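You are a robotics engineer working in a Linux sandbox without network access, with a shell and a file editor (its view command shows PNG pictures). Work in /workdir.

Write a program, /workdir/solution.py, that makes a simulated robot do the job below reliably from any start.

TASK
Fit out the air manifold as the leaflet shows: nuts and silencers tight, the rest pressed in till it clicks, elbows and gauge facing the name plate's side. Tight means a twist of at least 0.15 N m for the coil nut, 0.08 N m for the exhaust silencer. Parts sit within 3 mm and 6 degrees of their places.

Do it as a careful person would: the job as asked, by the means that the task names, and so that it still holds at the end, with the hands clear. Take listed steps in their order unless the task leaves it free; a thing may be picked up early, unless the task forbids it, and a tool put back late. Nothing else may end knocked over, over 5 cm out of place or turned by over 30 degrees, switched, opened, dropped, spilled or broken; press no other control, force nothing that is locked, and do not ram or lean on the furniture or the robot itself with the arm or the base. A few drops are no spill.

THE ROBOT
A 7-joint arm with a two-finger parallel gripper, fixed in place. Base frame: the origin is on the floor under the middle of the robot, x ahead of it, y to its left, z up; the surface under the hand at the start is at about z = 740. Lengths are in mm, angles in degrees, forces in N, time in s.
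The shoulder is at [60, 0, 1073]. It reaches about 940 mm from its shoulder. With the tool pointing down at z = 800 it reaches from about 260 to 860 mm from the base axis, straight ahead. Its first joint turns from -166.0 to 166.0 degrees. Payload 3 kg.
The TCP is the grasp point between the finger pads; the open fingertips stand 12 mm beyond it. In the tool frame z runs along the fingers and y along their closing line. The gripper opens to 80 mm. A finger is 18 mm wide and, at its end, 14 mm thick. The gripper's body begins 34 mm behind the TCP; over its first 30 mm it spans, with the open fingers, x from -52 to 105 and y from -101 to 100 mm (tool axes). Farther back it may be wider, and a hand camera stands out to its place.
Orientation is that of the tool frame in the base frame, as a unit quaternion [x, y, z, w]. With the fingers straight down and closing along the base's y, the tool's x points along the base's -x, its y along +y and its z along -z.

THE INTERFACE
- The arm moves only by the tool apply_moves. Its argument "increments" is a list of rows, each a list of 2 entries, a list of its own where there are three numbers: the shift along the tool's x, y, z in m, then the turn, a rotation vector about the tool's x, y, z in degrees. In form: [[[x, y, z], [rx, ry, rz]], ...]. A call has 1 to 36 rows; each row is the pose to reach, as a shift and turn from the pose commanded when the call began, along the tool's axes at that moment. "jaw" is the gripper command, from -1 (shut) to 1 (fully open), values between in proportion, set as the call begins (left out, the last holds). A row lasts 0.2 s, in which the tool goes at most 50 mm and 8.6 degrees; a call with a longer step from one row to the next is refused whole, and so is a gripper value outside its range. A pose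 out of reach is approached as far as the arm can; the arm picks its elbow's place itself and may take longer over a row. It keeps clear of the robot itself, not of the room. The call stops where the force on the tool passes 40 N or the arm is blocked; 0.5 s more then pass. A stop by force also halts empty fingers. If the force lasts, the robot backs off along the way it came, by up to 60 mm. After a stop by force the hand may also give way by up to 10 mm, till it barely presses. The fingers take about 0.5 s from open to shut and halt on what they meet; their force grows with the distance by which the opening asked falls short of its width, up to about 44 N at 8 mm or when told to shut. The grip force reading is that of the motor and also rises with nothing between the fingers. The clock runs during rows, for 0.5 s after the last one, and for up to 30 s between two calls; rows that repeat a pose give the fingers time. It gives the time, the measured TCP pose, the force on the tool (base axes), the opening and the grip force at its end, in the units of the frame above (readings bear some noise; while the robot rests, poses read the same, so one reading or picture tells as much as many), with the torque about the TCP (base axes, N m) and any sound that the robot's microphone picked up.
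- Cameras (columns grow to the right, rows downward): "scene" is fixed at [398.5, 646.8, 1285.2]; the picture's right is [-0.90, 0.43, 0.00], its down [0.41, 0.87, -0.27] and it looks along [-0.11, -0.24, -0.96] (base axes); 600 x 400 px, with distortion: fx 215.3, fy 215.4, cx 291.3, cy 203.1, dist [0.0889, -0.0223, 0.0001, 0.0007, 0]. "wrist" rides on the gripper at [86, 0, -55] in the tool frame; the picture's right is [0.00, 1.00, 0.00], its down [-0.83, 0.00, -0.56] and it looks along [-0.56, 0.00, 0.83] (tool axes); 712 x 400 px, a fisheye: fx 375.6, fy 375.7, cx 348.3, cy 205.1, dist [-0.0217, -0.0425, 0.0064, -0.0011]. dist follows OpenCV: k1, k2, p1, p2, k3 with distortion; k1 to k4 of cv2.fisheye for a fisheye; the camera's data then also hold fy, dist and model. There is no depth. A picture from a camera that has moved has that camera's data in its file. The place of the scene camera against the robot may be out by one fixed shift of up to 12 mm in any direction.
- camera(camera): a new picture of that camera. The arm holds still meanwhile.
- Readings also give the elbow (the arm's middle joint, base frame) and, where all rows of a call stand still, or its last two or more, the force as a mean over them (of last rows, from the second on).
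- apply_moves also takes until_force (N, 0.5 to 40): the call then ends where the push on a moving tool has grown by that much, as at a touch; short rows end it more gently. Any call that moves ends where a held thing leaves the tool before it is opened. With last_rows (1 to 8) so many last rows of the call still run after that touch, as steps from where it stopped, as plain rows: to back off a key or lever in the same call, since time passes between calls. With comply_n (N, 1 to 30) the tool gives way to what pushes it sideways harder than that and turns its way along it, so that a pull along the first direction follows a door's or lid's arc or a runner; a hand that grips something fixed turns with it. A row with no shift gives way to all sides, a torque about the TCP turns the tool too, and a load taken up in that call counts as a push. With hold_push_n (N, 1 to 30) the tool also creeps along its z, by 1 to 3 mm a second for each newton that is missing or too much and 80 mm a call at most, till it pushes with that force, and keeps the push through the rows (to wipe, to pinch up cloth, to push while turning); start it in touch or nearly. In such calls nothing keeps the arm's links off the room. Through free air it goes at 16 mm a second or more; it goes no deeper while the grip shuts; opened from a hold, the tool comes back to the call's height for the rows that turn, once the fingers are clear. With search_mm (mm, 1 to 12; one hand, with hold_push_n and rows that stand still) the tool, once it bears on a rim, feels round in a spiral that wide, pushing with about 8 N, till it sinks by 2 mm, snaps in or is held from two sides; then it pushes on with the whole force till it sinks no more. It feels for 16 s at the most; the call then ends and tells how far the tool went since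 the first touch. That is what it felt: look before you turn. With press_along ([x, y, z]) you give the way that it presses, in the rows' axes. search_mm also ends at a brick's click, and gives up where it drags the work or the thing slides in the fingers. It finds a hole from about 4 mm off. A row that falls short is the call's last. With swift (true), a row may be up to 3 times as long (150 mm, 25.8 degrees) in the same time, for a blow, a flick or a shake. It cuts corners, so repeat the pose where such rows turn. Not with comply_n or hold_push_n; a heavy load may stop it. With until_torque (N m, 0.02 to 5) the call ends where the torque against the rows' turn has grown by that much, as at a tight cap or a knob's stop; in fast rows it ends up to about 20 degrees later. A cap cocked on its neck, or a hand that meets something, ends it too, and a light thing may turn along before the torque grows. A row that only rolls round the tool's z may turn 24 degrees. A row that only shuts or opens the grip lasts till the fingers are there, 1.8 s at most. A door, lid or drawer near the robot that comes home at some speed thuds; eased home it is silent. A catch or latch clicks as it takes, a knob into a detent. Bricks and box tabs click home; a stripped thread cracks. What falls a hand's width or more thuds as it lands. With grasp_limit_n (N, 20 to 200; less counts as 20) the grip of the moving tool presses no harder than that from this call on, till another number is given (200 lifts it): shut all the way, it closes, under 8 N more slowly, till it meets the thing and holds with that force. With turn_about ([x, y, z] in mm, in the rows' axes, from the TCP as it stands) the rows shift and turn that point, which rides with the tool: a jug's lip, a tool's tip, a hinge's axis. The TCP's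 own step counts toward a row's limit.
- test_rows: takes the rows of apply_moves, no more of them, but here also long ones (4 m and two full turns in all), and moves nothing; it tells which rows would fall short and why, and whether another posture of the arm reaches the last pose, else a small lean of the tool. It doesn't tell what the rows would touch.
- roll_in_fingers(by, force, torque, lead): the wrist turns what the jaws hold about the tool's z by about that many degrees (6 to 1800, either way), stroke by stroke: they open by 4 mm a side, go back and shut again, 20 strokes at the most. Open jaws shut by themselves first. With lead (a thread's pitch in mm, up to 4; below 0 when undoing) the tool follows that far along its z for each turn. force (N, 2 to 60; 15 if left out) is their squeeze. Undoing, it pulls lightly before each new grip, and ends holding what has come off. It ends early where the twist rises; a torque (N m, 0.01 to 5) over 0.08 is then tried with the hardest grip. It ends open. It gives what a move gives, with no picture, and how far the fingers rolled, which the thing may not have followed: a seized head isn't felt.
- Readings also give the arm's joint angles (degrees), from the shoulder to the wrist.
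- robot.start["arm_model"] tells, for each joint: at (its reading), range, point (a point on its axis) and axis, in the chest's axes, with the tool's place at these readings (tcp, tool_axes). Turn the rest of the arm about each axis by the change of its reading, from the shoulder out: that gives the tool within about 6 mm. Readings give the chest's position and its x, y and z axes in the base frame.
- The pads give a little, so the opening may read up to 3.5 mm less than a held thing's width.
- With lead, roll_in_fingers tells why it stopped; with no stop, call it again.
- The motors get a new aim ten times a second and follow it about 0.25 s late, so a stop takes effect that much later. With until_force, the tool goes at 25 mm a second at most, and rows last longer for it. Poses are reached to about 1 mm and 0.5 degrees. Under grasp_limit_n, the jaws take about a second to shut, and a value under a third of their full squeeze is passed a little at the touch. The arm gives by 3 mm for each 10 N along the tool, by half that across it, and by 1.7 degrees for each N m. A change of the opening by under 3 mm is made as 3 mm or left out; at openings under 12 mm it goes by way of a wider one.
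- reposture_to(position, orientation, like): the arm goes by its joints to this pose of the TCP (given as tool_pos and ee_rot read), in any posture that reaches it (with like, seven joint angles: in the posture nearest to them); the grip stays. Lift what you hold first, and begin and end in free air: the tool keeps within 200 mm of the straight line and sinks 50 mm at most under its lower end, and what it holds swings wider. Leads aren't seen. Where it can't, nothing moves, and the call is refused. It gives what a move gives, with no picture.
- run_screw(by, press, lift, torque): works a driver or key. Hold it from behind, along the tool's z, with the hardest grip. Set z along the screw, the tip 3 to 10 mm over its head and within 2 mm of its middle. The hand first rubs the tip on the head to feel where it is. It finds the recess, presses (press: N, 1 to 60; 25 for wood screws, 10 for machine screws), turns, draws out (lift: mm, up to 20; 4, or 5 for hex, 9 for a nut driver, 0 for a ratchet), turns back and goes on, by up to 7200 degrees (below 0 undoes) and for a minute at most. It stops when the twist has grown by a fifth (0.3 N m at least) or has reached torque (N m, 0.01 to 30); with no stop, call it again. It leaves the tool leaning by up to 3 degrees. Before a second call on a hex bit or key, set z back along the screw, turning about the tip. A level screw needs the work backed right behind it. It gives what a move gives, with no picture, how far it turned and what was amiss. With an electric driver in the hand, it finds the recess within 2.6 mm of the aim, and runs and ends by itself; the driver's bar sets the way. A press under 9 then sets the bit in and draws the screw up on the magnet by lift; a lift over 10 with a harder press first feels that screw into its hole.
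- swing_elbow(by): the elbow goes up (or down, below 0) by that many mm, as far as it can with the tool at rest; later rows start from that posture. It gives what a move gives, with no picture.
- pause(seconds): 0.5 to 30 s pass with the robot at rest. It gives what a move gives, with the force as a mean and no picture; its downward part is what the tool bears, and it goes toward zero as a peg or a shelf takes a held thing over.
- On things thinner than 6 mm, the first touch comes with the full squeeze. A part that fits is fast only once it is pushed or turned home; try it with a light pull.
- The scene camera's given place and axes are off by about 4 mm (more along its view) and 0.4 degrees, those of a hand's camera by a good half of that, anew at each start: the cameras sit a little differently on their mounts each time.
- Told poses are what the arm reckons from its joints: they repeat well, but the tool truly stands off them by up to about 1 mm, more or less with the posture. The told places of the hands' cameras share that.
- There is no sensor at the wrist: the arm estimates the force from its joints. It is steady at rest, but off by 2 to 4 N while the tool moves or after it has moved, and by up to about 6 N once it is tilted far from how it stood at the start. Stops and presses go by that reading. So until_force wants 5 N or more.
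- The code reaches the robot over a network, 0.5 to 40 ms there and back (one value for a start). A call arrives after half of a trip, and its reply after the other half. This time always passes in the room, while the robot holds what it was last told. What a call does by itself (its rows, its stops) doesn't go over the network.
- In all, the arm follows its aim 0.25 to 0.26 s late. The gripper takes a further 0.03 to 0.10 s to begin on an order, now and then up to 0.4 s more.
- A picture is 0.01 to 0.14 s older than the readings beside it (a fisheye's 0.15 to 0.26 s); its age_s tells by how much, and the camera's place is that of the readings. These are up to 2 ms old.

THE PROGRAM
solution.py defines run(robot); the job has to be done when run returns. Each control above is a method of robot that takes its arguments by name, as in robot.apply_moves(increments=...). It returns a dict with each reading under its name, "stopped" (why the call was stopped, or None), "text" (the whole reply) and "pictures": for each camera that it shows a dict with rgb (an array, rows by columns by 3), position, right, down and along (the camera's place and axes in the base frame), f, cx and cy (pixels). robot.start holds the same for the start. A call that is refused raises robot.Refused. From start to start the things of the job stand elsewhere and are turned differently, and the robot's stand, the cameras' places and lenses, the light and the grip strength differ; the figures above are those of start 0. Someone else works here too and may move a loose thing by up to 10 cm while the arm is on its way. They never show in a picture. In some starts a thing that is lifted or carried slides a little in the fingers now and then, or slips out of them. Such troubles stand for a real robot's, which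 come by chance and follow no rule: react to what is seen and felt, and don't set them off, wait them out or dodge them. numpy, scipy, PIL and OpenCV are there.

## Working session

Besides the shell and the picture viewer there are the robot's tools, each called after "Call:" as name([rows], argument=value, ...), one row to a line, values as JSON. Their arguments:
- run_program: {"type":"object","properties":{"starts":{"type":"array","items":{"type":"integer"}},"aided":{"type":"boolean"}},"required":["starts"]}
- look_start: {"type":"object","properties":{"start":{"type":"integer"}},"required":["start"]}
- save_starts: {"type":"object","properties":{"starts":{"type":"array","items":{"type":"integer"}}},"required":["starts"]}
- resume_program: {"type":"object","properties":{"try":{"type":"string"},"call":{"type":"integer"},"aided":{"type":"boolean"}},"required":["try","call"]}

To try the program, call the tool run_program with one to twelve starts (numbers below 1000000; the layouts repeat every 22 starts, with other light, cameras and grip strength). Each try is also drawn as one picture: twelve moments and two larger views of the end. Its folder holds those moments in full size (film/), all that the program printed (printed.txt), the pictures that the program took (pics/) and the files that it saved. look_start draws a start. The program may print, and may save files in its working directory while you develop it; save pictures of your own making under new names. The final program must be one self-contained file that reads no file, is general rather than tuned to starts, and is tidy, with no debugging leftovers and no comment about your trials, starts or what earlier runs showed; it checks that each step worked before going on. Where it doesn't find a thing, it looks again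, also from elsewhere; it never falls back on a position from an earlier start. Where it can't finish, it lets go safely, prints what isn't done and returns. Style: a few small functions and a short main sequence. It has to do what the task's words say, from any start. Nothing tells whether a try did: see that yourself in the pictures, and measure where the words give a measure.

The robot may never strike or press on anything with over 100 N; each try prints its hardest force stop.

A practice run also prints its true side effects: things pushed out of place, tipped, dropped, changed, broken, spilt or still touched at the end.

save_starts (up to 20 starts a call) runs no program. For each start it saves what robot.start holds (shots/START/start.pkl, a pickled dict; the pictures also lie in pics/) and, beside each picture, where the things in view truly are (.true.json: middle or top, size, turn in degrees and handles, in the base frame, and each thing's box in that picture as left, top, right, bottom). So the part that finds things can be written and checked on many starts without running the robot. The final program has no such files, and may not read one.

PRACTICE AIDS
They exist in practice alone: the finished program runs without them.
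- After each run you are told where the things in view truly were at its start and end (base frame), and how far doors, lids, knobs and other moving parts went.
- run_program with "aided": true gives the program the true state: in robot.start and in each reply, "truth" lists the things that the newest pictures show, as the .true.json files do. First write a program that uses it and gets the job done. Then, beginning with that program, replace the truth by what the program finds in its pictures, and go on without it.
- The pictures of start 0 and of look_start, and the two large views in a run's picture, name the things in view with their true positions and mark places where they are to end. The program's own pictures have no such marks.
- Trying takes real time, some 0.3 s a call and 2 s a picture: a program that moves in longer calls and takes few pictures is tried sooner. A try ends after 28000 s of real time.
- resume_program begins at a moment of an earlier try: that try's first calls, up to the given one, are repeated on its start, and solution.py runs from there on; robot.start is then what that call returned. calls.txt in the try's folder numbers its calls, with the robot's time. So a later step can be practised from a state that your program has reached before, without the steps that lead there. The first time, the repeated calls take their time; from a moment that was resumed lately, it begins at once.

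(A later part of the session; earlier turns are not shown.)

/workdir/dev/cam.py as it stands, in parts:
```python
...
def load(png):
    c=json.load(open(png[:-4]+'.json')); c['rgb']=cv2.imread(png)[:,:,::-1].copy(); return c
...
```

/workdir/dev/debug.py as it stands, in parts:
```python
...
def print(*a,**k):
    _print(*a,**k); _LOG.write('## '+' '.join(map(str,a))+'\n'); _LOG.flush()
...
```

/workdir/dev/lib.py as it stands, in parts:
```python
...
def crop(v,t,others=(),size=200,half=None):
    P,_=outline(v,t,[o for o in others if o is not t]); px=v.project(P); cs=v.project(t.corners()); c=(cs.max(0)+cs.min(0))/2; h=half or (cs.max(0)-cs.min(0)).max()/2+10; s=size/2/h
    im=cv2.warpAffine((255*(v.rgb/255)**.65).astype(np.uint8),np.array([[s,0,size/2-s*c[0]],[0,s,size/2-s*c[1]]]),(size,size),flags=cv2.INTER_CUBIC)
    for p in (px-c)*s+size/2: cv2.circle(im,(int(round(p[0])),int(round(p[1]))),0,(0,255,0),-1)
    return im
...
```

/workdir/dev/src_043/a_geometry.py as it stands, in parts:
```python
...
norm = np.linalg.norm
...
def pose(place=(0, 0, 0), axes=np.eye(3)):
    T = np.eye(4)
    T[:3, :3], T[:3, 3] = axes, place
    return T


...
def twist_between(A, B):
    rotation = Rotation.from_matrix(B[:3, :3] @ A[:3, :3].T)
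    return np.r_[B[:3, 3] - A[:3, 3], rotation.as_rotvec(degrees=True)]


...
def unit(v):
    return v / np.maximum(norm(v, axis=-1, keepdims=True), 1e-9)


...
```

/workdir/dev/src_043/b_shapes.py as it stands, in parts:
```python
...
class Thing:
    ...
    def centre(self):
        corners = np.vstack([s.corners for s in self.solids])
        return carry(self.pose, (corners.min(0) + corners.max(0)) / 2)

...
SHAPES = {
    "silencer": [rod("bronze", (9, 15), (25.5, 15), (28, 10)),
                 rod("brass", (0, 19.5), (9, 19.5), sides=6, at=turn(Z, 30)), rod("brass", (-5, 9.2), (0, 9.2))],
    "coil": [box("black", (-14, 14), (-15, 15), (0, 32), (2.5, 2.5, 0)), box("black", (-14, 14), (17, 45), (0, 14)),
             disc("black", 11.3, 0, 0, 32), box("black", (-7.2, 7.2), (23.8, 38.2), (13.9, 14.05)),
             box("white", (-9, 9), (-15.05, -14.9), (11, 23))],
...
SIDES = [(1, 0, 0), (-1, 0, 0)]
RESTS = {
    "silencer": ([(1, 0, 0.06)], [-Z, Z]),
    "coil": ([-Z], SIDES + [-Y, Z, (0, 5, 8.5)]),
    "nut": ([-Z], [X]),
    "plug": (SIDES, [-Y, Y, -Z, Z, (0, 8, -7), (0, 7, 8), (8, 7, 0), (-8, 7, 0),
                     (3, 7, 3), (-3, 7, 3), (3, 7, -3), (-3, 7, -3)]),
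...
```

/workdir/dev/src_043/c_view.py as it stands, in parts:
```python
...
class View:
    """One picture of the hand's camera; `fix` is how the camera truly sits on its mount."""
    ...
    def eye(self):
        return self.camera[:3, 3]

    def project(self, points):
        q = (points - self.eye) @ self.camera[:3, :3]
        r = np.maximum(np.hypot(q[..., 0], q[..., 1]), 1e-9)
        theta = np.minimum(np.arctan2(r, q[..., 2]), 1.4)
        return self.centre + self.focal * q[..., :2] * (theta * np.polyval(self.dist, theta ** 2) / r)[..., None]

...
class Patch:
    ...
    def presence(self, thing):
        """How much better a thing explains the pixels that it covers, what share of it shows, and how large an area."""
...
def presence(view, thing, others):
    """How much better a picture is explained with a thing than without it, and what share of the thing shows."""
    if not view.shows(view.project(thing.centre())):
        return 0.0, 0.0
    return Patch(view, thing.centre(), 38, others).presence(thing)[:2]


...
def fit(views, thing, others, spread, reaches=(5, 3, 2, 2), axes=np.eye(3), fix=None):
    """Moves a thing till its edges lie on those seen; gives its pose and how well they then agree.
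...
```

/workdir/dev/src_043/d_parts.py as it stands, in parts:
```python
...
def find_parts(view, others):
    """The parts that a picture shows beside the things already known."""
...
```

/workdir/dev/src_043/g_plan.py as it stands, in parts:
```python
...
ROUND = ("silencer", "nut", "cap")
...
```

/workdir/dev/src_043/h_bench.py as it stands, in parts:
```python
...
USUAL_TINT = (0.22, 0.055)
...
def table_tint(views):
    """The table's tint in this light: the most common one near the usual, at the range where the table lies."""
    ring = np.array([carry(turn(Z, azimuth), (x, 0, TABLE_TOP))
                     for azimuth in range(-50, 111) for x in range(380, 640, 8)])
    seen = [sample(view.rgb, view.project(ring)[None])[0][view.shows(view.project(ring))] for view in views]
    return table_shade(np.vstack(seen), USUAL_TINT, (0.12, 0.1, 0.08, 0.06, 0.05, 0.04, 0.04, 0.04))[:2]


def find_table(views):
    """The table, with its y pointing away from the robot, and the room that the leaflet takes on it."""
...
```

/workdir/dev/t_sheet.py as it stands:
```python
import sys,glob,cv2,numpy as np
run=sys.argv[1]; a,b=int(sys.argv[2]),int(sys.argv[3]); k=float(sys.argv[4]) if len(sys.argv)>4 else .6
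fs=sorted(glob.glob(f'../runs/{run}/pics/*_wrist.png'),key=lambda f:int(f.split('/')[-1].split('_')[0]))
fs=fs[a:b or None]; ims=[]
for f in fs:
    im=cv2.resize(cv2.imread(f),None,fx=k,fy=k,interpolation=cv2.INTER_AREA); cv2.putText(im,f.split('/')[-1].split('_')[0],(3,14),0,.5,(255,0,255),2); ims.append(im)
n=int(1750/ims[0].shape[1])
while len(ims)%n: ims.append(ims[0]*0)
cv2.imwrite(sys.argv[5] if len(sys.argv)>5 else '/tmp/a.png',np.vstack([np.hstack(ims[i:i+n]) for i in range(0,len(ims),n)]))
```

View /tmp/a.png

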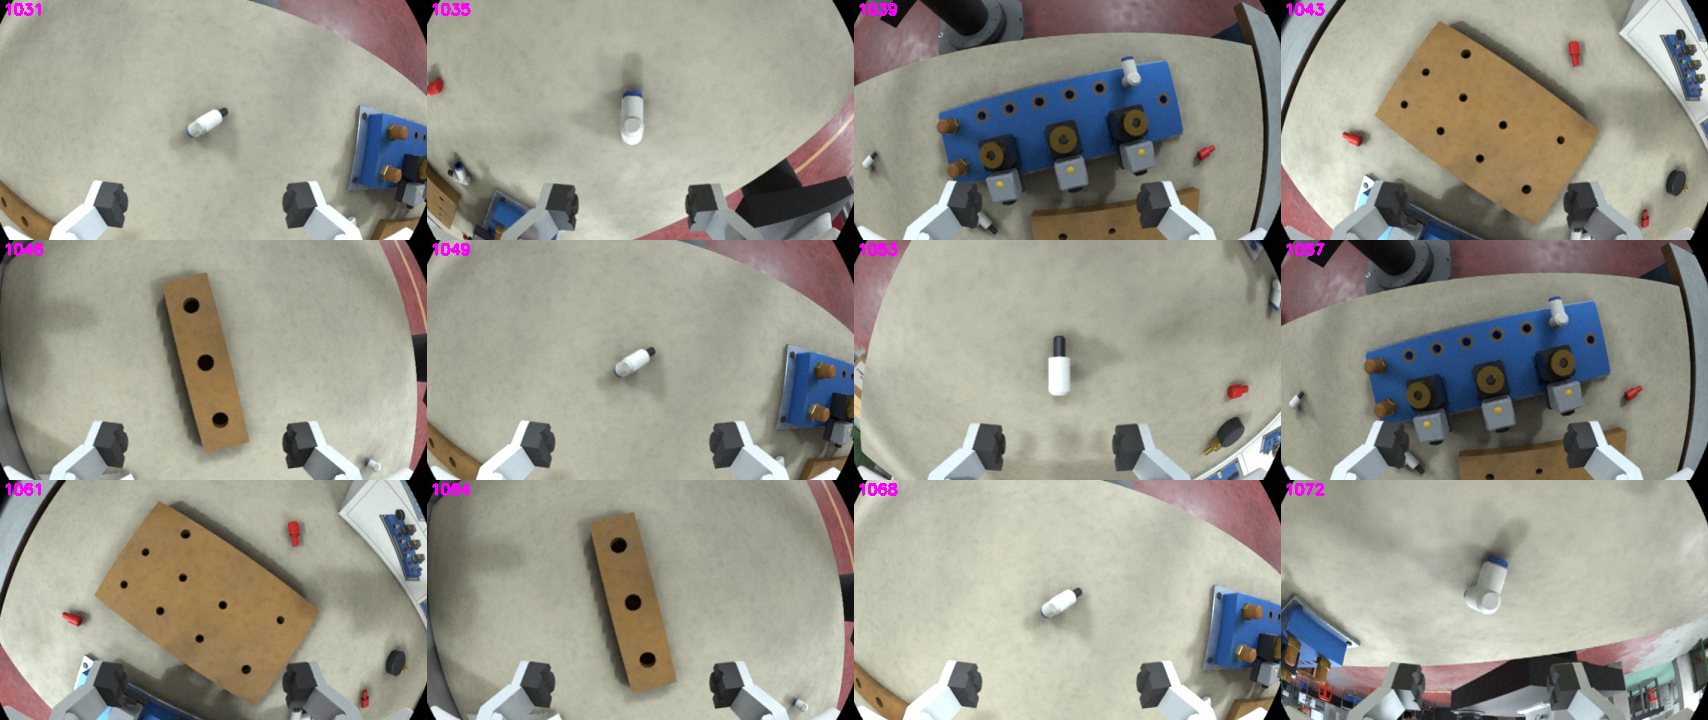

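View /tmp/b.png

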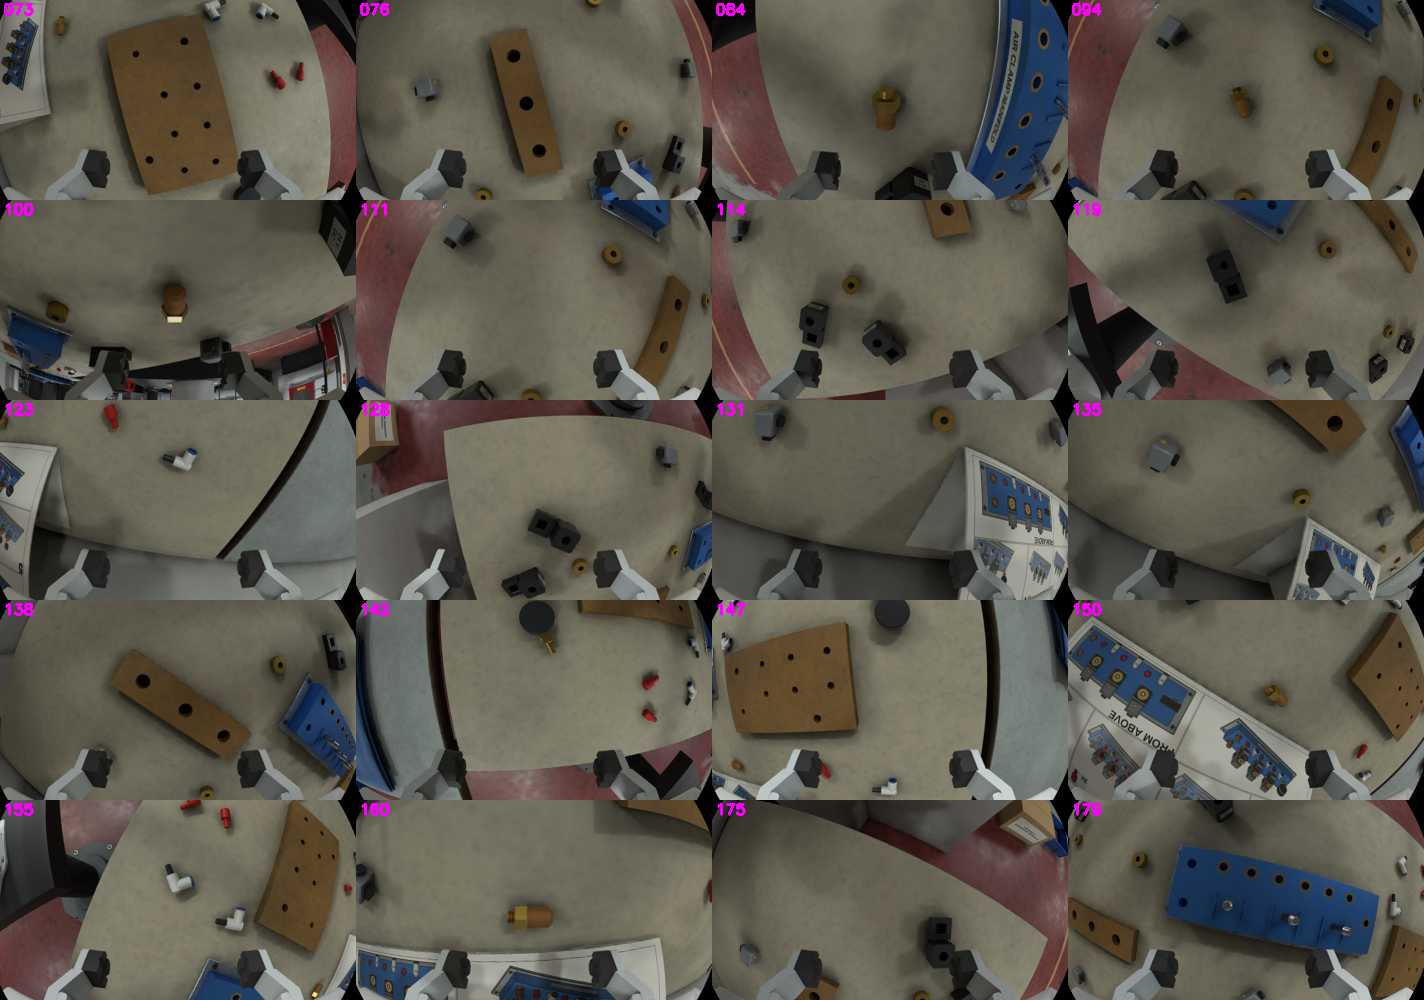

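```bash
cd /workdir/dev; sed -n 55,140p src/b_shapes.py; cat src/e_arm.py
```

```text
    pose: np.ndarray
    blur: float = 0.0  # the distance from which a loose part was made out; infinite if a thing may have been moved
    doubts: int = 0  # how often it has been made out differently
    host: "Thing" = None  # the rack or the block in whose hole the hand has put it

    def corners(self):
        return carry(self.pose, np.vstack([s.corners for s in self.solids]))

    def centre(self):
        corners = np.vstack([s.corners for s in self.solids])
        return carry(self.pose, (corners.min(0) + corners.max(0)) / 2)

    def at(self, T):
        return replace(self, pose=T)

    def joined(self, parts):
        return replace(self, solids=self.solids + [Solid(s.colour, s.corners, inv(self.pose) @ part.pose)
                                                   for part in parts for s in part.solids])


# ---------------------------------------------------------------- the things of the job

COUNTS = Counter(silencer=2, coil=3, nut=3, plug=3, elbow=3, cap=3, gauge=1)

# A part's z points up from its shoulder when it is fitted; its -y then faces the name plate's side.
FRONT = turn(X, 90)
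SHAPES = {
    "silencer": [rod("bronze", (9, 15), (25.5, 15), (28, 10)),
                 rod("brass", (0, 19.5), (9, 19.5), sides=6, at=turn(Z, 30)), rod("brass", (-5, 9.2), (0, 9.2))],
    "coil": [box("black", (-14, 14), (-15, 15), (0, 32), (2.5, 2.5, 0)), box("black", (-14, 14), (17, 45), (0, 14)),
             disc("black", 11.3, 0, 0, 32), box("black", (-7.2, 7.2), (23.8, 38.2), (13.9, 14.05)),
             box("white", (-9, 9), (-15.05, -14.9), (11, 23))],
    "nut": [rod("brass", (0, 22.6), (12, 22.6), sides=28), disc("brass", 8, 0, 0, 12)],
    "plug": [box("grey", (-13, 13), (-11.9, 13), (0, 26.2), (1.8, 1.8, 1.8)),
             box("black", (-5.9, 5.9), (-5.9, 5.9), (-7.5, 0)),
             rod("black", (-18.7, 14), (-13, 14), sides=8, at=shift(z=13.5) @ FRONT @ turn(Z, 22.5)),
             disc("brass", 6, 0, -3.9, 26.6)],
    "elbow": [rod("white", (0, 14), (22, 14), (24, 10)), rod("white", (0, 13.6), (20, 13.6), at=shift(z=16) @ FRONT),
              rod("blue", (20, 12), (23, 12), at=shift(z=16) @ FRONT), stem("black")],
    "cap": [rod("red", (0, 14), (15, 14), (16, 12)), stem("red")],
    "gauge": [rod("black", (-10, 38.5), (-9, 40.5), (9, 40.5), (10, 38.5), sides=32, at=shift(z=33) @ FRONT),
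              disc("white", 38, 0, 0, 10, at=shift(z=33) @ FRONT),
              disc("gloss", 38, 0, 0, 10, at=shift(z=33) @ inv(FRONT)),
              box("brass", (-6.8, 6.8), (-6.8, 6.8), (0, 14)), stem("brass")],
}

# The ways in which a part can rest on a flat top, the usual and the rare ones, by which of its sides is then down.
SIDES = [(1, 0, 0), (-1, 0, 0)]
RESTS = {
    "silencer": ([(1, 0, 0.06)], [-Z, Z]),
    "coil": ([-Z], SIDES + [-Y, Z, (0, 5, 8.5)]),
    "nut": ([-Z], [X]),
    "plug": (SIDES, [-Y, Y, -Z, Z, (0, 8, -7), (0, 7, 8), (8, 7, 0), (-8, 7, 0),
                     (3, 7, 3), (-3, 7, 3), (3, 7, -3), (-3, 7, -3)]),
    "elbow": (SIDES, [-Z, Z, Y]),
    "cap": ([X], [-Z, Z]),
    "gauge": ([-Y, Y], [(x, 0, z) for z in (-2, 0, 2.5, 6, 15) for x in (5, -5)] + [Z]),
}

# The block and the racks have their origin in the middle of their top.
PORTS = [(x, -26) for x in range(-80, 81, 32)] + [(-117, 0)]
EXHAUSTS = [(117, 23), (117, -23)]
STEMS = [(0, 14), (-64, 14), (64, 14)]
STEM_HOLES = [(x, y) for x in (-85, -35, 15) for y in (-34, 8)] + [(75, 30)]
THREAD_HOLES = [(-60, 48), (75, -34)]
PEG_HOLES = [(-62, 0), (0, 0), (62, 0)]
TABLE_TOP, LEAFLET_SLOPE = 740.0, turn(X, 62)
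SCENERY = {
    "table": [box("table", (-600, 600), (-350, 350), (-0.2, 0), step=8)],
    "leaflet": [box("hidden", (-210, 210), (0, 297), (-0.2, 0), at=LEAFLET_SLOPE, step=6)],
    "leaflet's room": [Solid("hidden", [(x, *at) for x in (-213, 213) for at in ((-3, 0), (138, 265), (240, 0))],
                             step=500)],
    "block": [box("blue", (-134, 134), (-42, 42), (-30, 0), step=3),
              box("grey", (-150, 150), (-50, 50), (-34, -30), step=6),
              box("white", (-55, 55), (-42.3, -42), (-23, -8.5), step=6)]
             + [disc("brass", 15, *at, 0) for at in PORTS] + [disc("black", 8.9, *at, 0.1) for at in PORTS]
             + [disc("black", 10.3, *at, 0) for at in EXHAUSTS]
             + [rod("grey", *rings, at=shift(*at))
                for at in STEMS for rings in (((0, 10), (30, 10)), ((30, 8), (41, 8)))],
    "rack": [box("wood", (-110, 110), (-65, 65), (-20, 0), step=3)]
            + [disc("black", 8.4, *at, 0) for at in STEM_HOLES] + [disc("black", 10.2, *at, 0) for at in THREAD_HOLES],
    "plug rack": [box("wood", (-95, 95), (-25, 25), (-16, 0), step=3)]
                 + [disc("black", 17.4, *at, 0) for at in PEG_HOLES],
}


# ---------------------------------------------------------------- the arm

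SHOULDER = np.array([60.0, 0.0, 1073.0])
UPPER, FORE = np.array([82.5, 0.0, 316.0]), np.array([-82.5, 0.0, 384.0])
WRIST_OFFSET, TOOL_LENGTH = 88.0, 207.0
MAST, MAST_ROOM = np.array([-145.0, 185.0]), 135  # the mast on the robot's stand, and how far the forearm keeps off it
LIMITS = np.array([[-164, 164], [-99, 99], [-164, 164], [22, 174], [-164, 164], [-33, 179], [-209, 119]], float)


def links(q):
    """The poses of the forearm's end and of the tool at the joint angles q."""
    elbow = pose(SHOULDER) @ turn(Z, q[0]) @ turn(Y, q[1]) @ turn(Z, q[2]) @ pose(UPPER) @ turn(Y, q[3])
    wrist = elbow @ pose(FORE) @ turn(Z, q[4])
    return wrist, wrist @ turn(Y, q[5]) @ shift(-WRIST_OFFSET) @ turn(Z, q[6]) @ shift(z=TOOL_LENGTH)


def spun(vectors, axis, angles):
    """Each row of vectors turned about the y (1) or z (2) axis by its own angle in radians."""
    i, j = (axis + 1) % 3, (axis + 2) % 3
    out, c, s = np.array(vectors), np.cos(angles), np.sin(angles)
    out[..., i], out[..., j] = c * vectors[..., i] - s * vectors[..., j], s * vectors[..., i] + c * vectors[..., j]
    return out


def postures(tool):
    """All sets of joint angles that put the tool there clear of the mast, one for each degree of the last joint."""
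    q7 = np.radians(np.arange(*LIMITS[6]))
    axes = spun(np.repeat(tool[:3, None, :3], len(q7), 1), 2, q7)
    reach = tool[:3, 3] - TOOL_LENGTH * tool[:3, 2] - SHOULDER + WRIST_OFFSET * axes[..., 0].T
    bend = ((reach ** 2).sum(1) - UPPER @ UPPER - FORE @ FORE) / (2 * norm(UPPER) * norm(FORE))
    q4 = np.radians(angle_between(UPPER, FORE)) + np.arccos(np.clip(bend, -1, 1))
    in_forearm = spun(np.tile(UPPER, (len(q7), 1)), 1, -q4) + FORE
    in_wrist = np.einsum("ni,inj->nj", reach, axes)
    sine = -in_wrist[:, 1] / in_forearm[:, 0]
    ok = np.tile(np.flatnonzero((abs(bend) < 1) & (abs(sine) < 1)), 2)
    q4, q7, q5 = q4[ok], q7[ok], np.arcsin(sine[ok])
    q5[len(ok) // 2:] = np.pi - q5[len(ok) // 2:]
    q6 = np.arctan2(in_forearm[ok, 0] * np.cos(q5), in_forearm[ok, 2]) - np.arctan2(in_wrist[ok, 0], in_wrist[ok, 2])
    R = spun(spun(spun(axes[:, ok], 1, q6), 2, q5), 1, q4)
    q = np.degrees([np.arctan2(R[1, :, 2], R[0, :, 2]), np.arccos(np.clip(R[2, :, 2], -1, 1)),
                    np.arctan2(R[2, :, 1], -R[2, :, 0]), q4, q5, q6, q7]).T
    forearm = SHOULDER + np.linspace((R @ UPPER).T, reach[ok], 7)
    q = q[norm(forearm[..., :2] - MAST, axis=2).min(0) > MAST_ROOM]
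    q = np.vstack([q, q * (1, -1, 1, 1, 1, 1, 1) + (180, 0, 180, 0, 0, 0, 0)])
    q[:, :6] = wrapped(q[:, :6])
    return q[joint_room(q).min(1) > 3]


def joint_room(q):
    return np.minimum(q - LIMITS[:, 0], LIMITS[:, 1] - q)


def strain(q):
    """How awkward a posture is: near a joint's end, or with the elbow swung aside."""
    return 3 * np.exp(-joint_room(q) / 10).sum(-1) + (q[..., 2] / 40) ** 2 + (q[..., 4] / 120) ** 2


def posture(tool, near=None):
    """The easiest posture for a tool pose, or the one nearest to `near`; None if it is out of reach."""
    q = postures(tool)
    q = q[abs(q[:, 2]) < 75]
    if not len(q):
        return None
    return q[np.argmin(strain(q) + (0 if near is None else (((q - near) / 15) ** 2).sum(1)))]


def posture_above(tool, rise):
    """The posture from which a straight way down ends in the easiest one for a tool pose."""
    return posture(raised(tool, rise), posture(tool))


def hand_pose(place, azimuth, lean=0.0):
    """Fingers down with the camera looking towards `azimuth`; a positive lean lowers the camera."""
    return pose(place) @ turn(Z, azimuth) @ turn(Y, 180 - lean)


class Trouble(Exception):
    """A step that did not work out."""


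class Slip(Trouble):
    """A part that has left the fingers."""


class Arm:
    """The robot's controls, in terms of poses. `tool` is the measured pose, `aim` the commanded one."""

    def __init__(self, robot):
        self.robot, self.heard = robot, ""
        self.held = None  # a part, with its pose in the tool's frame
        self.note(robot.start)

    def note(self, reply, aim=None):
        self.tool = pose(reply["tool_pos"], Rotation.from_quat(reply["ee_rot"]).as_matrix())
        followed = aim is not None and not reply.get("stopped") and norm(twist_between(aim, self.tool)) < 2.5
        self.aim = aim if followed else self.tool
        self.joints, self.gap = np.array(reply["joint angles"]), reply["finger_gap"]
        self.heard += "".join(line for line in reply.get("text", "").splitlines() if line.startswith("heard"))
        if self.held and self.gap < 4:
            raise Slip(f"the {self.held.name} slipped out of the fingers")
        return reply

    def follow(self, stations, **options):
        """Goes through these poses, a row each."""
        rows = [twist_between(np.eye(4), inv(self.aim) @ T) for T in stations]
        return self.robot.apply_moves(increments=[[(r[:3] / 1000).tolist(), r[3:].tolist()] for r in rows], **options)

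    def move(self, goal, step=30.0, still=0, **options):
        """Goes straight to a pose; tells whether it got there."""
        twist = twist_between(self.aim, goal)
        count = min(int(max(norm(twist[:3]) / step, norm(twist[3:]) / 8)) + 1, 36 - still)
        stations = [nudged(self.aim, twist * (k + 1) / count) for k in range(count)] + [goal] * still
        reply = self.note(self.follow(stations, **options), goal)
        return not reply["stopped"] and "out of reach" not in reply["text"]

    def swing(self, joints):
        """Goes to a posture by the joints, in stages that stay close to the even way there; tells whether it could."""
        count = int(abs((joints - self.joints) / (60, 60, 60, 60, 80, 80, 170)).max()) + 1
        return all(self.reposture(q) for q in np.linspace(self.joints, joints, count + 1)[1:])

    def reposture(self, joints, splits=2):
        """One stage of a swing; if the robot finds no way, it is tried in halves."""
        T = links(joints)[1]
        try:
            reply = self.robot.reposture_to(position=T[:3, 3].tolist(), like=joints.tolist(),
                                            orientation=Rotation.from_matrix(T[:3, :3]).as_quat().tolist())
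        except self.robot.Refused:
            return splits > 0 and all(self.reposture(q, splits - 1) for q in ((self.joints + joints) / 2, joints))
        if self.note(reply, T)["stopped"]:
            raise Trouble("the arm was stopped on its way")
        return True

    def grip(self, opening):
        self.move(self.aim, jaw=min(opening, 80) / 40 - 1)

    def push(self, force, wiggle=False, **options):
        """Presses straight down, giving way to what has led the tool aside; a wiggle works a part past an edge."""
        middle = pose(np.r_[self.tool[:2, 3], self.aim[2, 3]], self.aim[:3, :3])
        circles = [np.r_[np.cos(a), np.sin(a), 0, np.cos(a), np.sin(a), np.sin(0.7 * a)] * min(1.4, 3 - a / 5.5)
                   for a in np.arange(0, 16.5, 0.75) if wiggle]
        stations = [self.aim] * 8 if "search_mm" in options else [nudged(middle, by) for by in circles] + [middle] * 8
        self.note(self.follow(stations, hold_push_n=force, press_along=(-self.aim[2, :3]).tolist(), **options), middle)

    def picture(self):
        self.note(self.robot.pause(seconds=0.5), self.aim)
        return self.robot.camera(camera="wrist")["pictures"]["wrist"]
```

```bash
cd /workdir/dev; cat src/f_room.py; cat ../runs/044_start180/pics/1072_wrist.json; cat data.py x_restore.py; python3 - <<'E'
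import cv2,numpy as np
ims=[]
for n in (1031,1035,1053,1072):
    im=cv2.imread(f'../runs/044_start180/pics/{n}_wrist.png')[100:280,260:440]; ims.append(cv2.resize(im,None,fx=2.2,fy=2.2,interpolation=cv2.INTER_CUBIC))
cv2.imwrite('/tmp/a.png',np.hstack(ims))
E
```

```text
# ---------------------------------------------------------------- keeping clear

def spaced(a, b, step):
    return np.linspace(a, b, int(np.abs(np.subtract(b, a)).max() / step) + 2)


def shell(step, *levels):
    """Points (x, y, z, radius) over a piece of the hand; each level is a rectangle (z, x0, x1, y0, y1)."""
    return np.array([(x, y, z, 0) for a, b in zip(levels, levels[1:]) for z, x0, x1, y0, y1 in spaced(a, b, step)
                     for x in spaced(x0, x1, step) for y in spaced(y0, y1, step)
                     if z == levels[0][0] or x in (x0, x1) or y in (y0, y1)])


FINGER_POINTS = shell(5, (12, -9, 9, 0, 14.5), (-6, -9, 9, 0, 16.5), (-21, -10, 10, 5, 26), (-34, -10, 10, 10, 26))
HAND_POINTS = np.vstack([shell(8, (-34, -17, 17, -102, 102), (-55, -25, 25, -102, 102), (-110, -25, 25, -102, 102)),
                         shell(8, (-47, -52, -25, -17, 17), (-85, -52, -25, -17, 17)),
                         shell(8, (-52, 75, 110, -16, 16), (-85, 25, 110, -16, 16)),
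                         [(0, 0, z, 47) for z in range(-150, -291, -35)], [(0, -60, -150, 35)]])
ARM_POINTS = np.array([(0, 0, 0, 55), (0, -80, 0, 55)] + [(0, -80, z, 45) for z in (-60, -120, -180)]
                      + [(0, 0, z, 60) for z in (-240, -300, -384)], float)
FACES = np.array([turn(Z, a)[:3, 0] for a in range(0, 360, 30)] + [Z, LEAFLET_SLOPE[:3, 2]])
SURROUNDINGS = [box("room", (-1500, 1500), (360, 1500), (-100, 1500), step=999),
                box("room", (-1500, -610), (-350, 360), (-100, 60), step=999),
                box("room", (610, 1500), (-350, 360), (-100, 60), step=999)]


class Room:
    """Things as upright prisms, so that whatever is clear of them can go straight up."""

    def __init__(self, things):
        planes, self.costs = [], {}
        for thing in things:
            level = thing.pose[:3, np.argmin(abs(thing.pose[2, :3]).round(1))]
            faces = FACES @ turn(Z, heading(level))[:3, :3].T
            planes += [np.c_[faces, -(carry(thing.pose, solid.corners) @ faces.T).max(0)]
                       for solid in thing.solids if np.ptp(solid.corners, axis=0).min() > 1]
        self.planes = np.array(planes)

    def distances(self, points):
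        """For each prism that may be near, how far each of these points (x, y, z, radius) is from it."""
        low, high = (points[:, :3] - points[:, 3:]).min(0), (points[:, :3] + points[:, 3:]).max(0)
        normals, offsets = self.planes[..., :3], self.planes[..., 3]
        near = self.planes[(np.minimum(normals * low, normals * high).sum(2) + offsets).max(1) < 130]
        return (near[..., :3] @ points[:, :3].T + near[..., 3:]).max(1) - points[:, 3]

    def gaps(self, joints, opening, load=None):
        """How far the arm in a posture stays from the table and from each thing near it."""
        wrist, tool = links(joints)
        finger = FINGER_POINTS + (0, opening / 2, 0, 0)
        carried = [] if load is None else [np.pad(load, ((0, 0), (0, 1)))]
        hand = np.vstack([HAND_POINTS, finger, finger * (1, -1, 1, 1), *carried])
        points = np.vstack([np.c_[carry(T, p[:, :3]), p[:, 3]] for T, p in ((tool, hand), (wrist, ARM_POINTS))])
        height = points[:, 2] - points[:, 3] - TABLE_TOP
        return np.r_[height.min(), self.distances(points).min(1)]

    def cost(self, tool, opening):
        """How awkward and how cramped a tool pose is; infinite if it can't be had."""
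        key = (tool.round(2) + 0.0).tobytes(), opening
        if key not in self.costs:
            q = posture(tool)
            gaps = np.zeros(1) if q is None else self.gaps(q, opening)
            self.costs[key] = strain(q) + 6 * np.exp(-gaps / 3).sum() if gaps.min() > 1 else np.inf
        return self.costs[key]

    def admits(self, tool, opening, joints):
        """Whether a tool pose can be had at all, however narrowly, by an arm that comes from these joint angles."""
        q = posture(tool, joints)
        return q is not None and self.gaps(q, opening).min() > 0.3

    def is_open(self, joints, opening, load=None, margin=15):
        """Whether the arm may swing through a posture: well off all things, and above any part lying unseen."""
        gaps = self.gaps(joints, opening, load)
        return gaps.min() > margin and gaps[0] > 23 + margin

    def open_above(self, joints, level, opening, load=None):
        """The lowest open posture with the tool straight above where it is at these joint angles, from a level on."""
        tool = links(joints)[1]
        for rise in np.arange(max(level - tool[2, 3], 0), 400, 10):
            q = joints if rise < 5 else posture(raised(tool, rise), joints)
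            if q is not None and self.is_open(q, opening, load, 15 if rise < 5 else 20):
                return q
        raise Trouble("there is no room above the hand")

    def way(self, joints, goal, opening, load, wary):
        """Postures to swing through from above the arm's place to above another posture, as low as is safe.

        A wary way leads high and past a drawn-in posture."""
        for retract, level in product((True,), (890, 940)) if wary else product((False, True), (0, 850, 890, 940)):
            ends = [self.open_above(q, level, opening, load) for q in (joints, goal)]
            homes = [np.r_[heading(links(q)[1][:3, 3] - SHOULDER), -12, 0, 141, 0, 51, q[6]] for q in ends]
            way = [ends[0], *(homes if retract else ()), ends[1]]
            stations = (q for a, b in zip(way, way[1:]) for q in spaced(a, b, 2))
            if self.admits(links(goal)[1], opening, ends[1]) and all(self.is_open(q, opening, load) for q in stations):
                return way
        raise Trouble("there is no free way for the arm")


{"position": [434.5, 450.4, 835.0], "right": [0.5017, -0.865, -0.0026], "down": [-0.5067, -0.2964, 0.8095], "along": [-0.701, -0.4048, -0.5871], "f": 375.6, "cx": 348.3, "cy": 205.1, "fy": 375.7, "dist": [-0.0217, -0.0425, 0.0064, -0.0011], "model": "fisheye", "age_s": 0.242}import glob,pickle,json,os
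from cam import load,sheet
def pics(run): return [load(f) for f in sorted(glob.glob(f'../runs/{run}/pics/*wrist.png'))]


def restore(robot,run,n):
    st=_pk.load(open(f'/workdir/runs/{run}/v{n:04d}.pkl','rb'))['state']
    th=lambda rows:[Thing(n,SHAPES.get(n) or SCENERY["leaflet's room" if n=='leaflet' else n],T,b) for n,T,b in rows]
    _S['calls']=n-1
    bench=Bench(Arm(robot))
    bench.scenery={t.name:t for t in th(st['scenery'])}; bench.fitted=th(st['fitted']); bench.loose=th(st['loose'])
    for t in bench.fitted+bench.loose:
        if t.blur==0 or t in bench.fitted: t.host=min((bench.scenery[n] for n in SLABS),key=lambda h:norm(h.pose[:3,3]-t.pose[:3,3])) if t in bench.loose else bench.scenery['block']
    bench.arm.held=(th(st['held'])+[None])[0]
    bench.fix,bench.tint,bench.spots,bench.doubt=st['fix'],st['tint'],st['spots'],st['doubt']
    return bench
```

View /tmp/a.png

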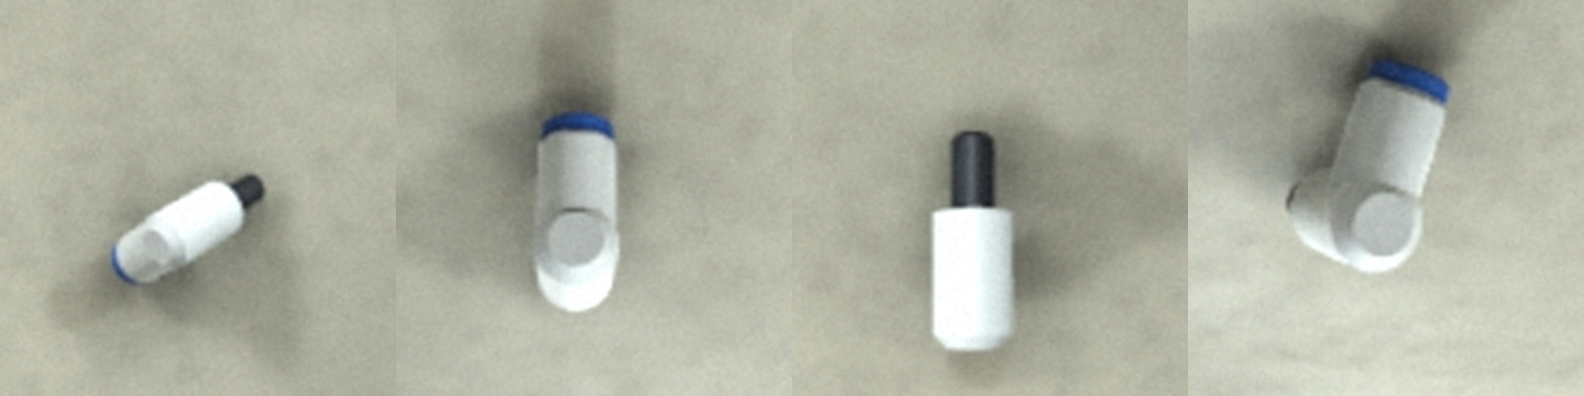

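```bash
cd /workdir/dev; cat > t_180.py <<'E'
from lib import *
import glob as _g
run='044_start180'
fs=sorted(_g.glob(f'../runs/{run}/pics/*_wrist.png'),key=lambda f:int(f.split('/')[-1].split('_')[0]))
P=[load(f) for f in fs[1:14]]
tint=table_tint([View(p,80,np.eye(4),USUAL_TINT) for p in P])
views=[View(p,80,np.eye(4),tint) for p in P]
sc=find_table(views)
for extra in ([],[(0,-24,-19)]):
    RESTS['elbow']=(SIDES,[-Z,Z,Y]+extra); ims=[]
    for n in (1031,1035,1049,1053,1068,1072):
        v=View(load(f'../runs/{run}/pics/{n}_wrist.png'),54,np.eye(4),tint)
        ps=[p for p in find_parts(v,list(sc.values())) if norm(v.project(p.centre())-(350,190))<80]
        for p in ps:
            print(n,p.name,p.centre(),p.pose[2,:3].round(2).tolist(),np.round(presence(v,p,list(sc.values())),2).tolist(),round(fit([v],p,list(sc.values()),(2,2,.01,.01,.01,6))[1],2), twist_between(p.pose,fit([v],p,list(sc.values()),(2,2,1,6,6,6))[0])); ims.append(crop(v,p,size=280))
        if not ps: print(n,None)
cv2.imwrite('/tmp/a.png',np.hstack(ims)[:,:,::-1])
E
python3 t_180.py; ls ../runs/044_start180/pics/*png | wc -l; python3 t_sheet.py 044_start180 -76 -52 .48 /tmp/b.png
```

```text
1031 elbow [351.2 399.8 759. ] [0.0, -0.0, 1.0] [0.5, 0.97] 0.29 [-1.6  0.2 -0.1  1.4  4.3  1.2]
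1035 None
1049 elbow [351. 400. 759.] [-0.0, -0.0, 1.0] [0.52, 0.97] 0.31 [-1.5 -0.  -0.2 -0.2  3.5 -0.6]
1053 nut [349.  397.7 751.3] [-1.0, 0.0, -0.0] [0.48, 0.95] 0.35 [ 0.  -0.5 -0.1 -2.9  0.9 -1.5]
1068 None
1072 None
1031 elbow [348.5 399.7 748.7] [0.0, 0.78, 0.62] [0.56, 0.97] 0.61 [-0.  -0.  -0.1  0.  -1.7  0. ]
1035 elbow [345.5 404.  748.7] [0.0, 0.78, 0.62] [0.38, 0.97] 0.54 [ 0.4  0.1 -0.1  0.4 -2.7 -0.3]
1049 elbow [348.3 399.7 748.7] [-0.0, 0.78, 0.62] [0.59, 0.97] 0.58 [-0.1 -0.   0.2 -0.1 -2.3  0. ]
1053 elbow [344.9 398.6 748.7] [-0.0, 0.78, 0.62] [0.7, 0.97] 0.71 [ 0.4 -0.  -0.6 -0.  -0.2  0. ]
1068 elbow [348.3 399.7 748.7] [0.0, 0.78, 0.62] [0.41, 0.97] 0.57 [-0.   0.   0.1  0.6 -2.8  0.1]
1072 None
143
```

View /tmp/a.png

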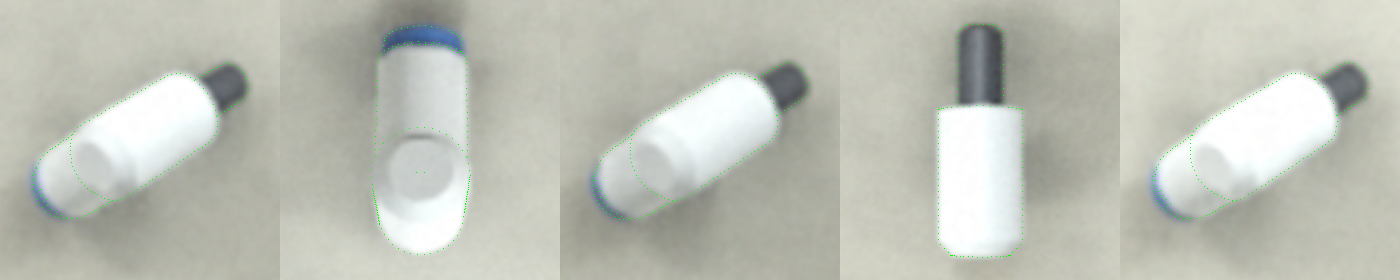

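View /tmp/b.png

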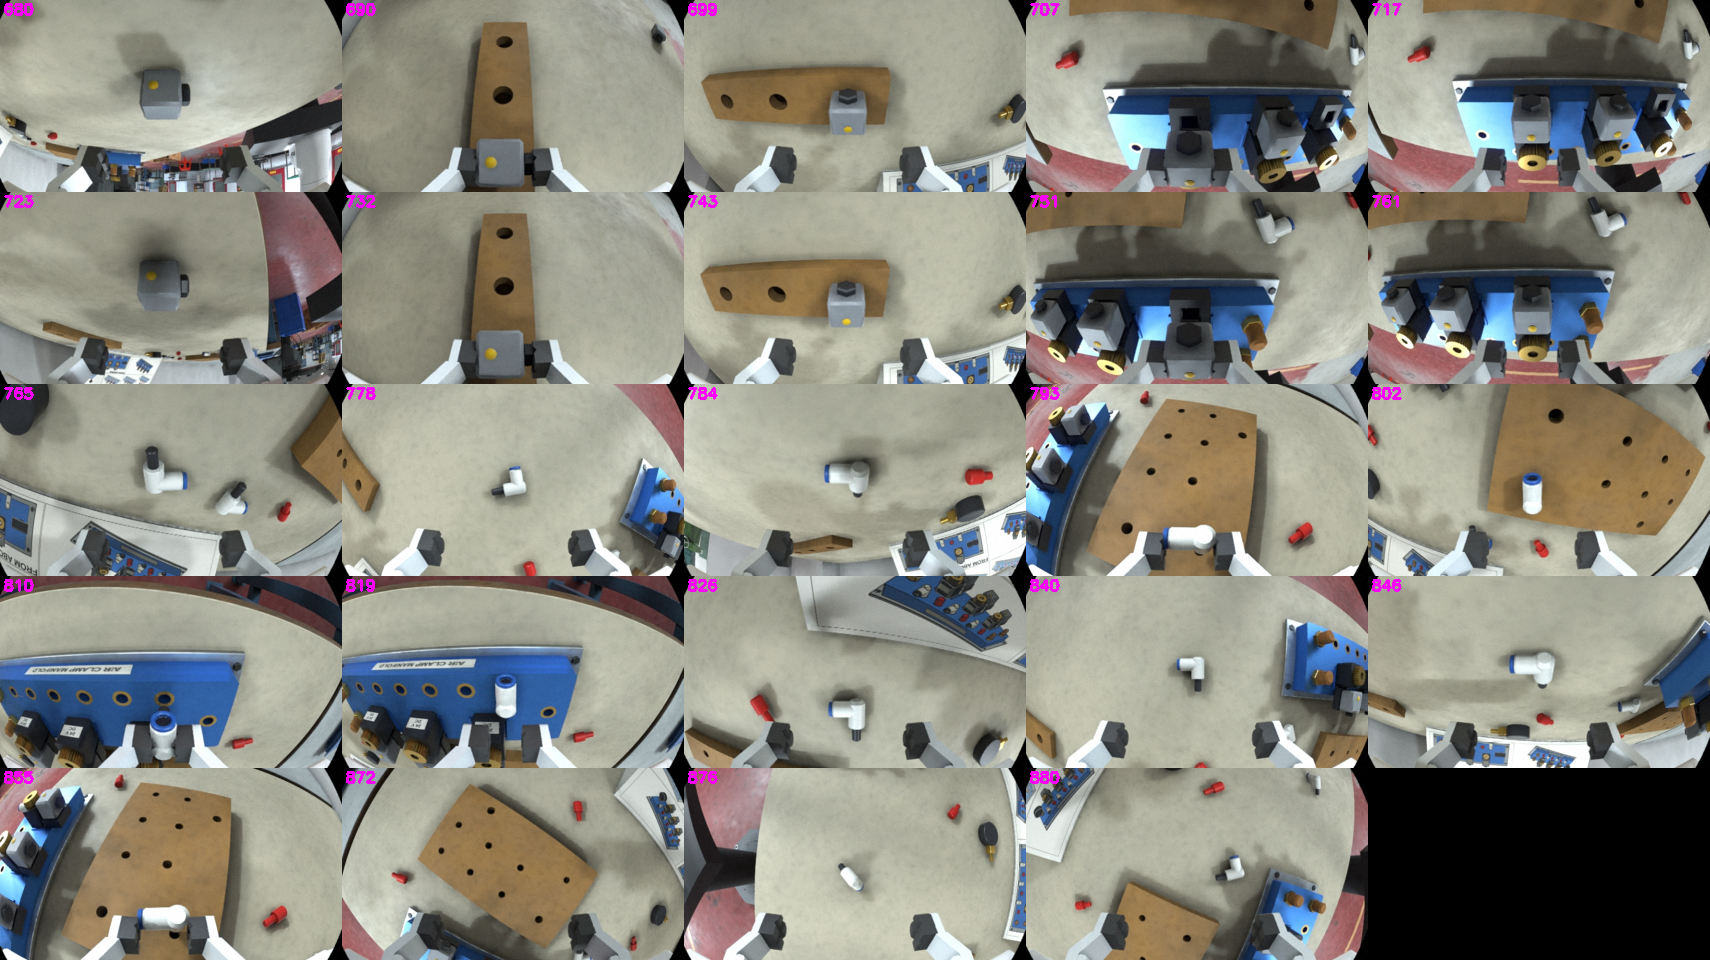

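```bash
cd /workdir/dev; cat > t_stable.py <<'E'
from lib import *
from scipy.spatial import ConvexHull
for kind,solids in SHAPES.items():
    S=[s for s in solids if np.ptp(s.corners,axis=0).min()>1]
    pts=np.vstack([s.corners for s in S]); lo,hi=pts.min(0),pts.max(0)
    G=np.random.default_rng(0).uniform(lo,hi,(200000,3)); inside=np.zeros(len(G),bool)
    for s in S:
        e=ConvexHull(s.corners).equations; inside|=((G@e[:,:3].T+e[:,3])<0).all(1)
    com=G[inside].mean(0)
    D=unit(np.random.default_rng(1).normal(size=(30000,3))); H=(D@(pts-com).T).max(1)
    from scipy.spatial import cKDTree
    nb=cKDTree(D).query(D,40)[1]; nxt=nb[np.arange(len(D)),H[nb].argmin(1)]
    for _ in range(10): nxt=nxt[nxt]
    known=np.array([unit(np.array(r,float)) for r in RESTS[kind][0]+RESTS[kind][1]])
    print(kind,'com',com)
    for k,c in Counter(nxt).most_common():
        d=D[k]
        if kind in ROUND: off=min(abs(np.degrees(np.arcsin(d[2])-np.arcsin(r[2]))) for r in known)
        else: off=np.degrees(np.arccos((known@d).max()))
        if off>7 and c>30: print('   ',(d*10).round(1),'share %.1f%%'%(c/300),'h %.1f'%H[k],'off %.0f'%off)
E
python3 t_stable.py; ls ../runs/044_start176/film
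```

```text
silencer com [ 0.  -0.  11.7]
coil com [ 0.   9.  13.4]
    [-0.  10.   0.9] share 2.5% h 35.9 off 54
    [ 6.4  0.  -7.7] share 1.4% h 19.3 off 40
    [ 5.  -8.7  0. ] share 0.6% h 26.6 off 30
    [ 0.  -7.7  6.4] share 0.2% h 30.4 off 40
nut com [ 0. -0.  6.]
    [-0.   0.1 10. ] share 26.1% h 6.1 off 90
plug com [ 0.   1.2 12.2]
    [-7.1 -7.1 -0. ] share 1.3% h 17.2 off 45
    [ 7.  -7.1 -0. ] share 1.2% h 17.2 off 45
    [-0.  -7.1  7. ] share 1.1% h 17.9 off 45
    [-7.1  0.   7.1] share 0.9% h 17.8 off 45
    [-7.7  0.   6.4] share 0.5% h 17.8 off 40
    [ 7.8 -6.3  0. ] share 0.5% h 17.2 off 39
    [ 6. -8. -0.] share 0.3% h 17.2 off 37
    [ 0.  -5.9  8.1] share 0.2% h 18.0 off 36
elbow com [ 0.  -5.1 11.6]
    [ 9.4 -0.9  3.4] share 7.9% h 9.6 off 20
    [ 5.9  8.1 -0. ] share 4.5% h 11.2 off 36
    [ 1.4  9.9 -0. ] share 2.2% h 12.0 off 8
    [ 1.  -7.7 -6.3] share 2.0% h 14.7 off 51
    [-1.9  9.8  0. ] share 1.9% h 12.0 off 11
    [  0.1 -10.   -0.3] share 1.8% h 17.9 off 88
    [ 1.9 -7.6 -6.3] share 0.7% h 14.7 off 51
    [-3.4 -1.2  9.3] share 0.5% h 12.8 off 21
cap com [-0.  -0.   4.9]
gauge com [ 0.  -0.  29.9]
    [-7.7  0.   6.4] share 2.7% h 22.2 off 11
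    [ 4.9 -0.   8.7] share 1.2% h 22.9 off 11
    [ 8.4  3.6 -4. ] share 0.5% h 20.9 off 21
    [ -0.1   0.  -10. ] share 0.1% h 43.9 off 68
00_0s.png
01_62s.png
02_157s.png
03_266s.png
04_417s.png
05_648s.png
06_891s.png
07_1221s.png
08_1512s.png
09_1858s.png
10_2171s.png
11_2643s.png
```

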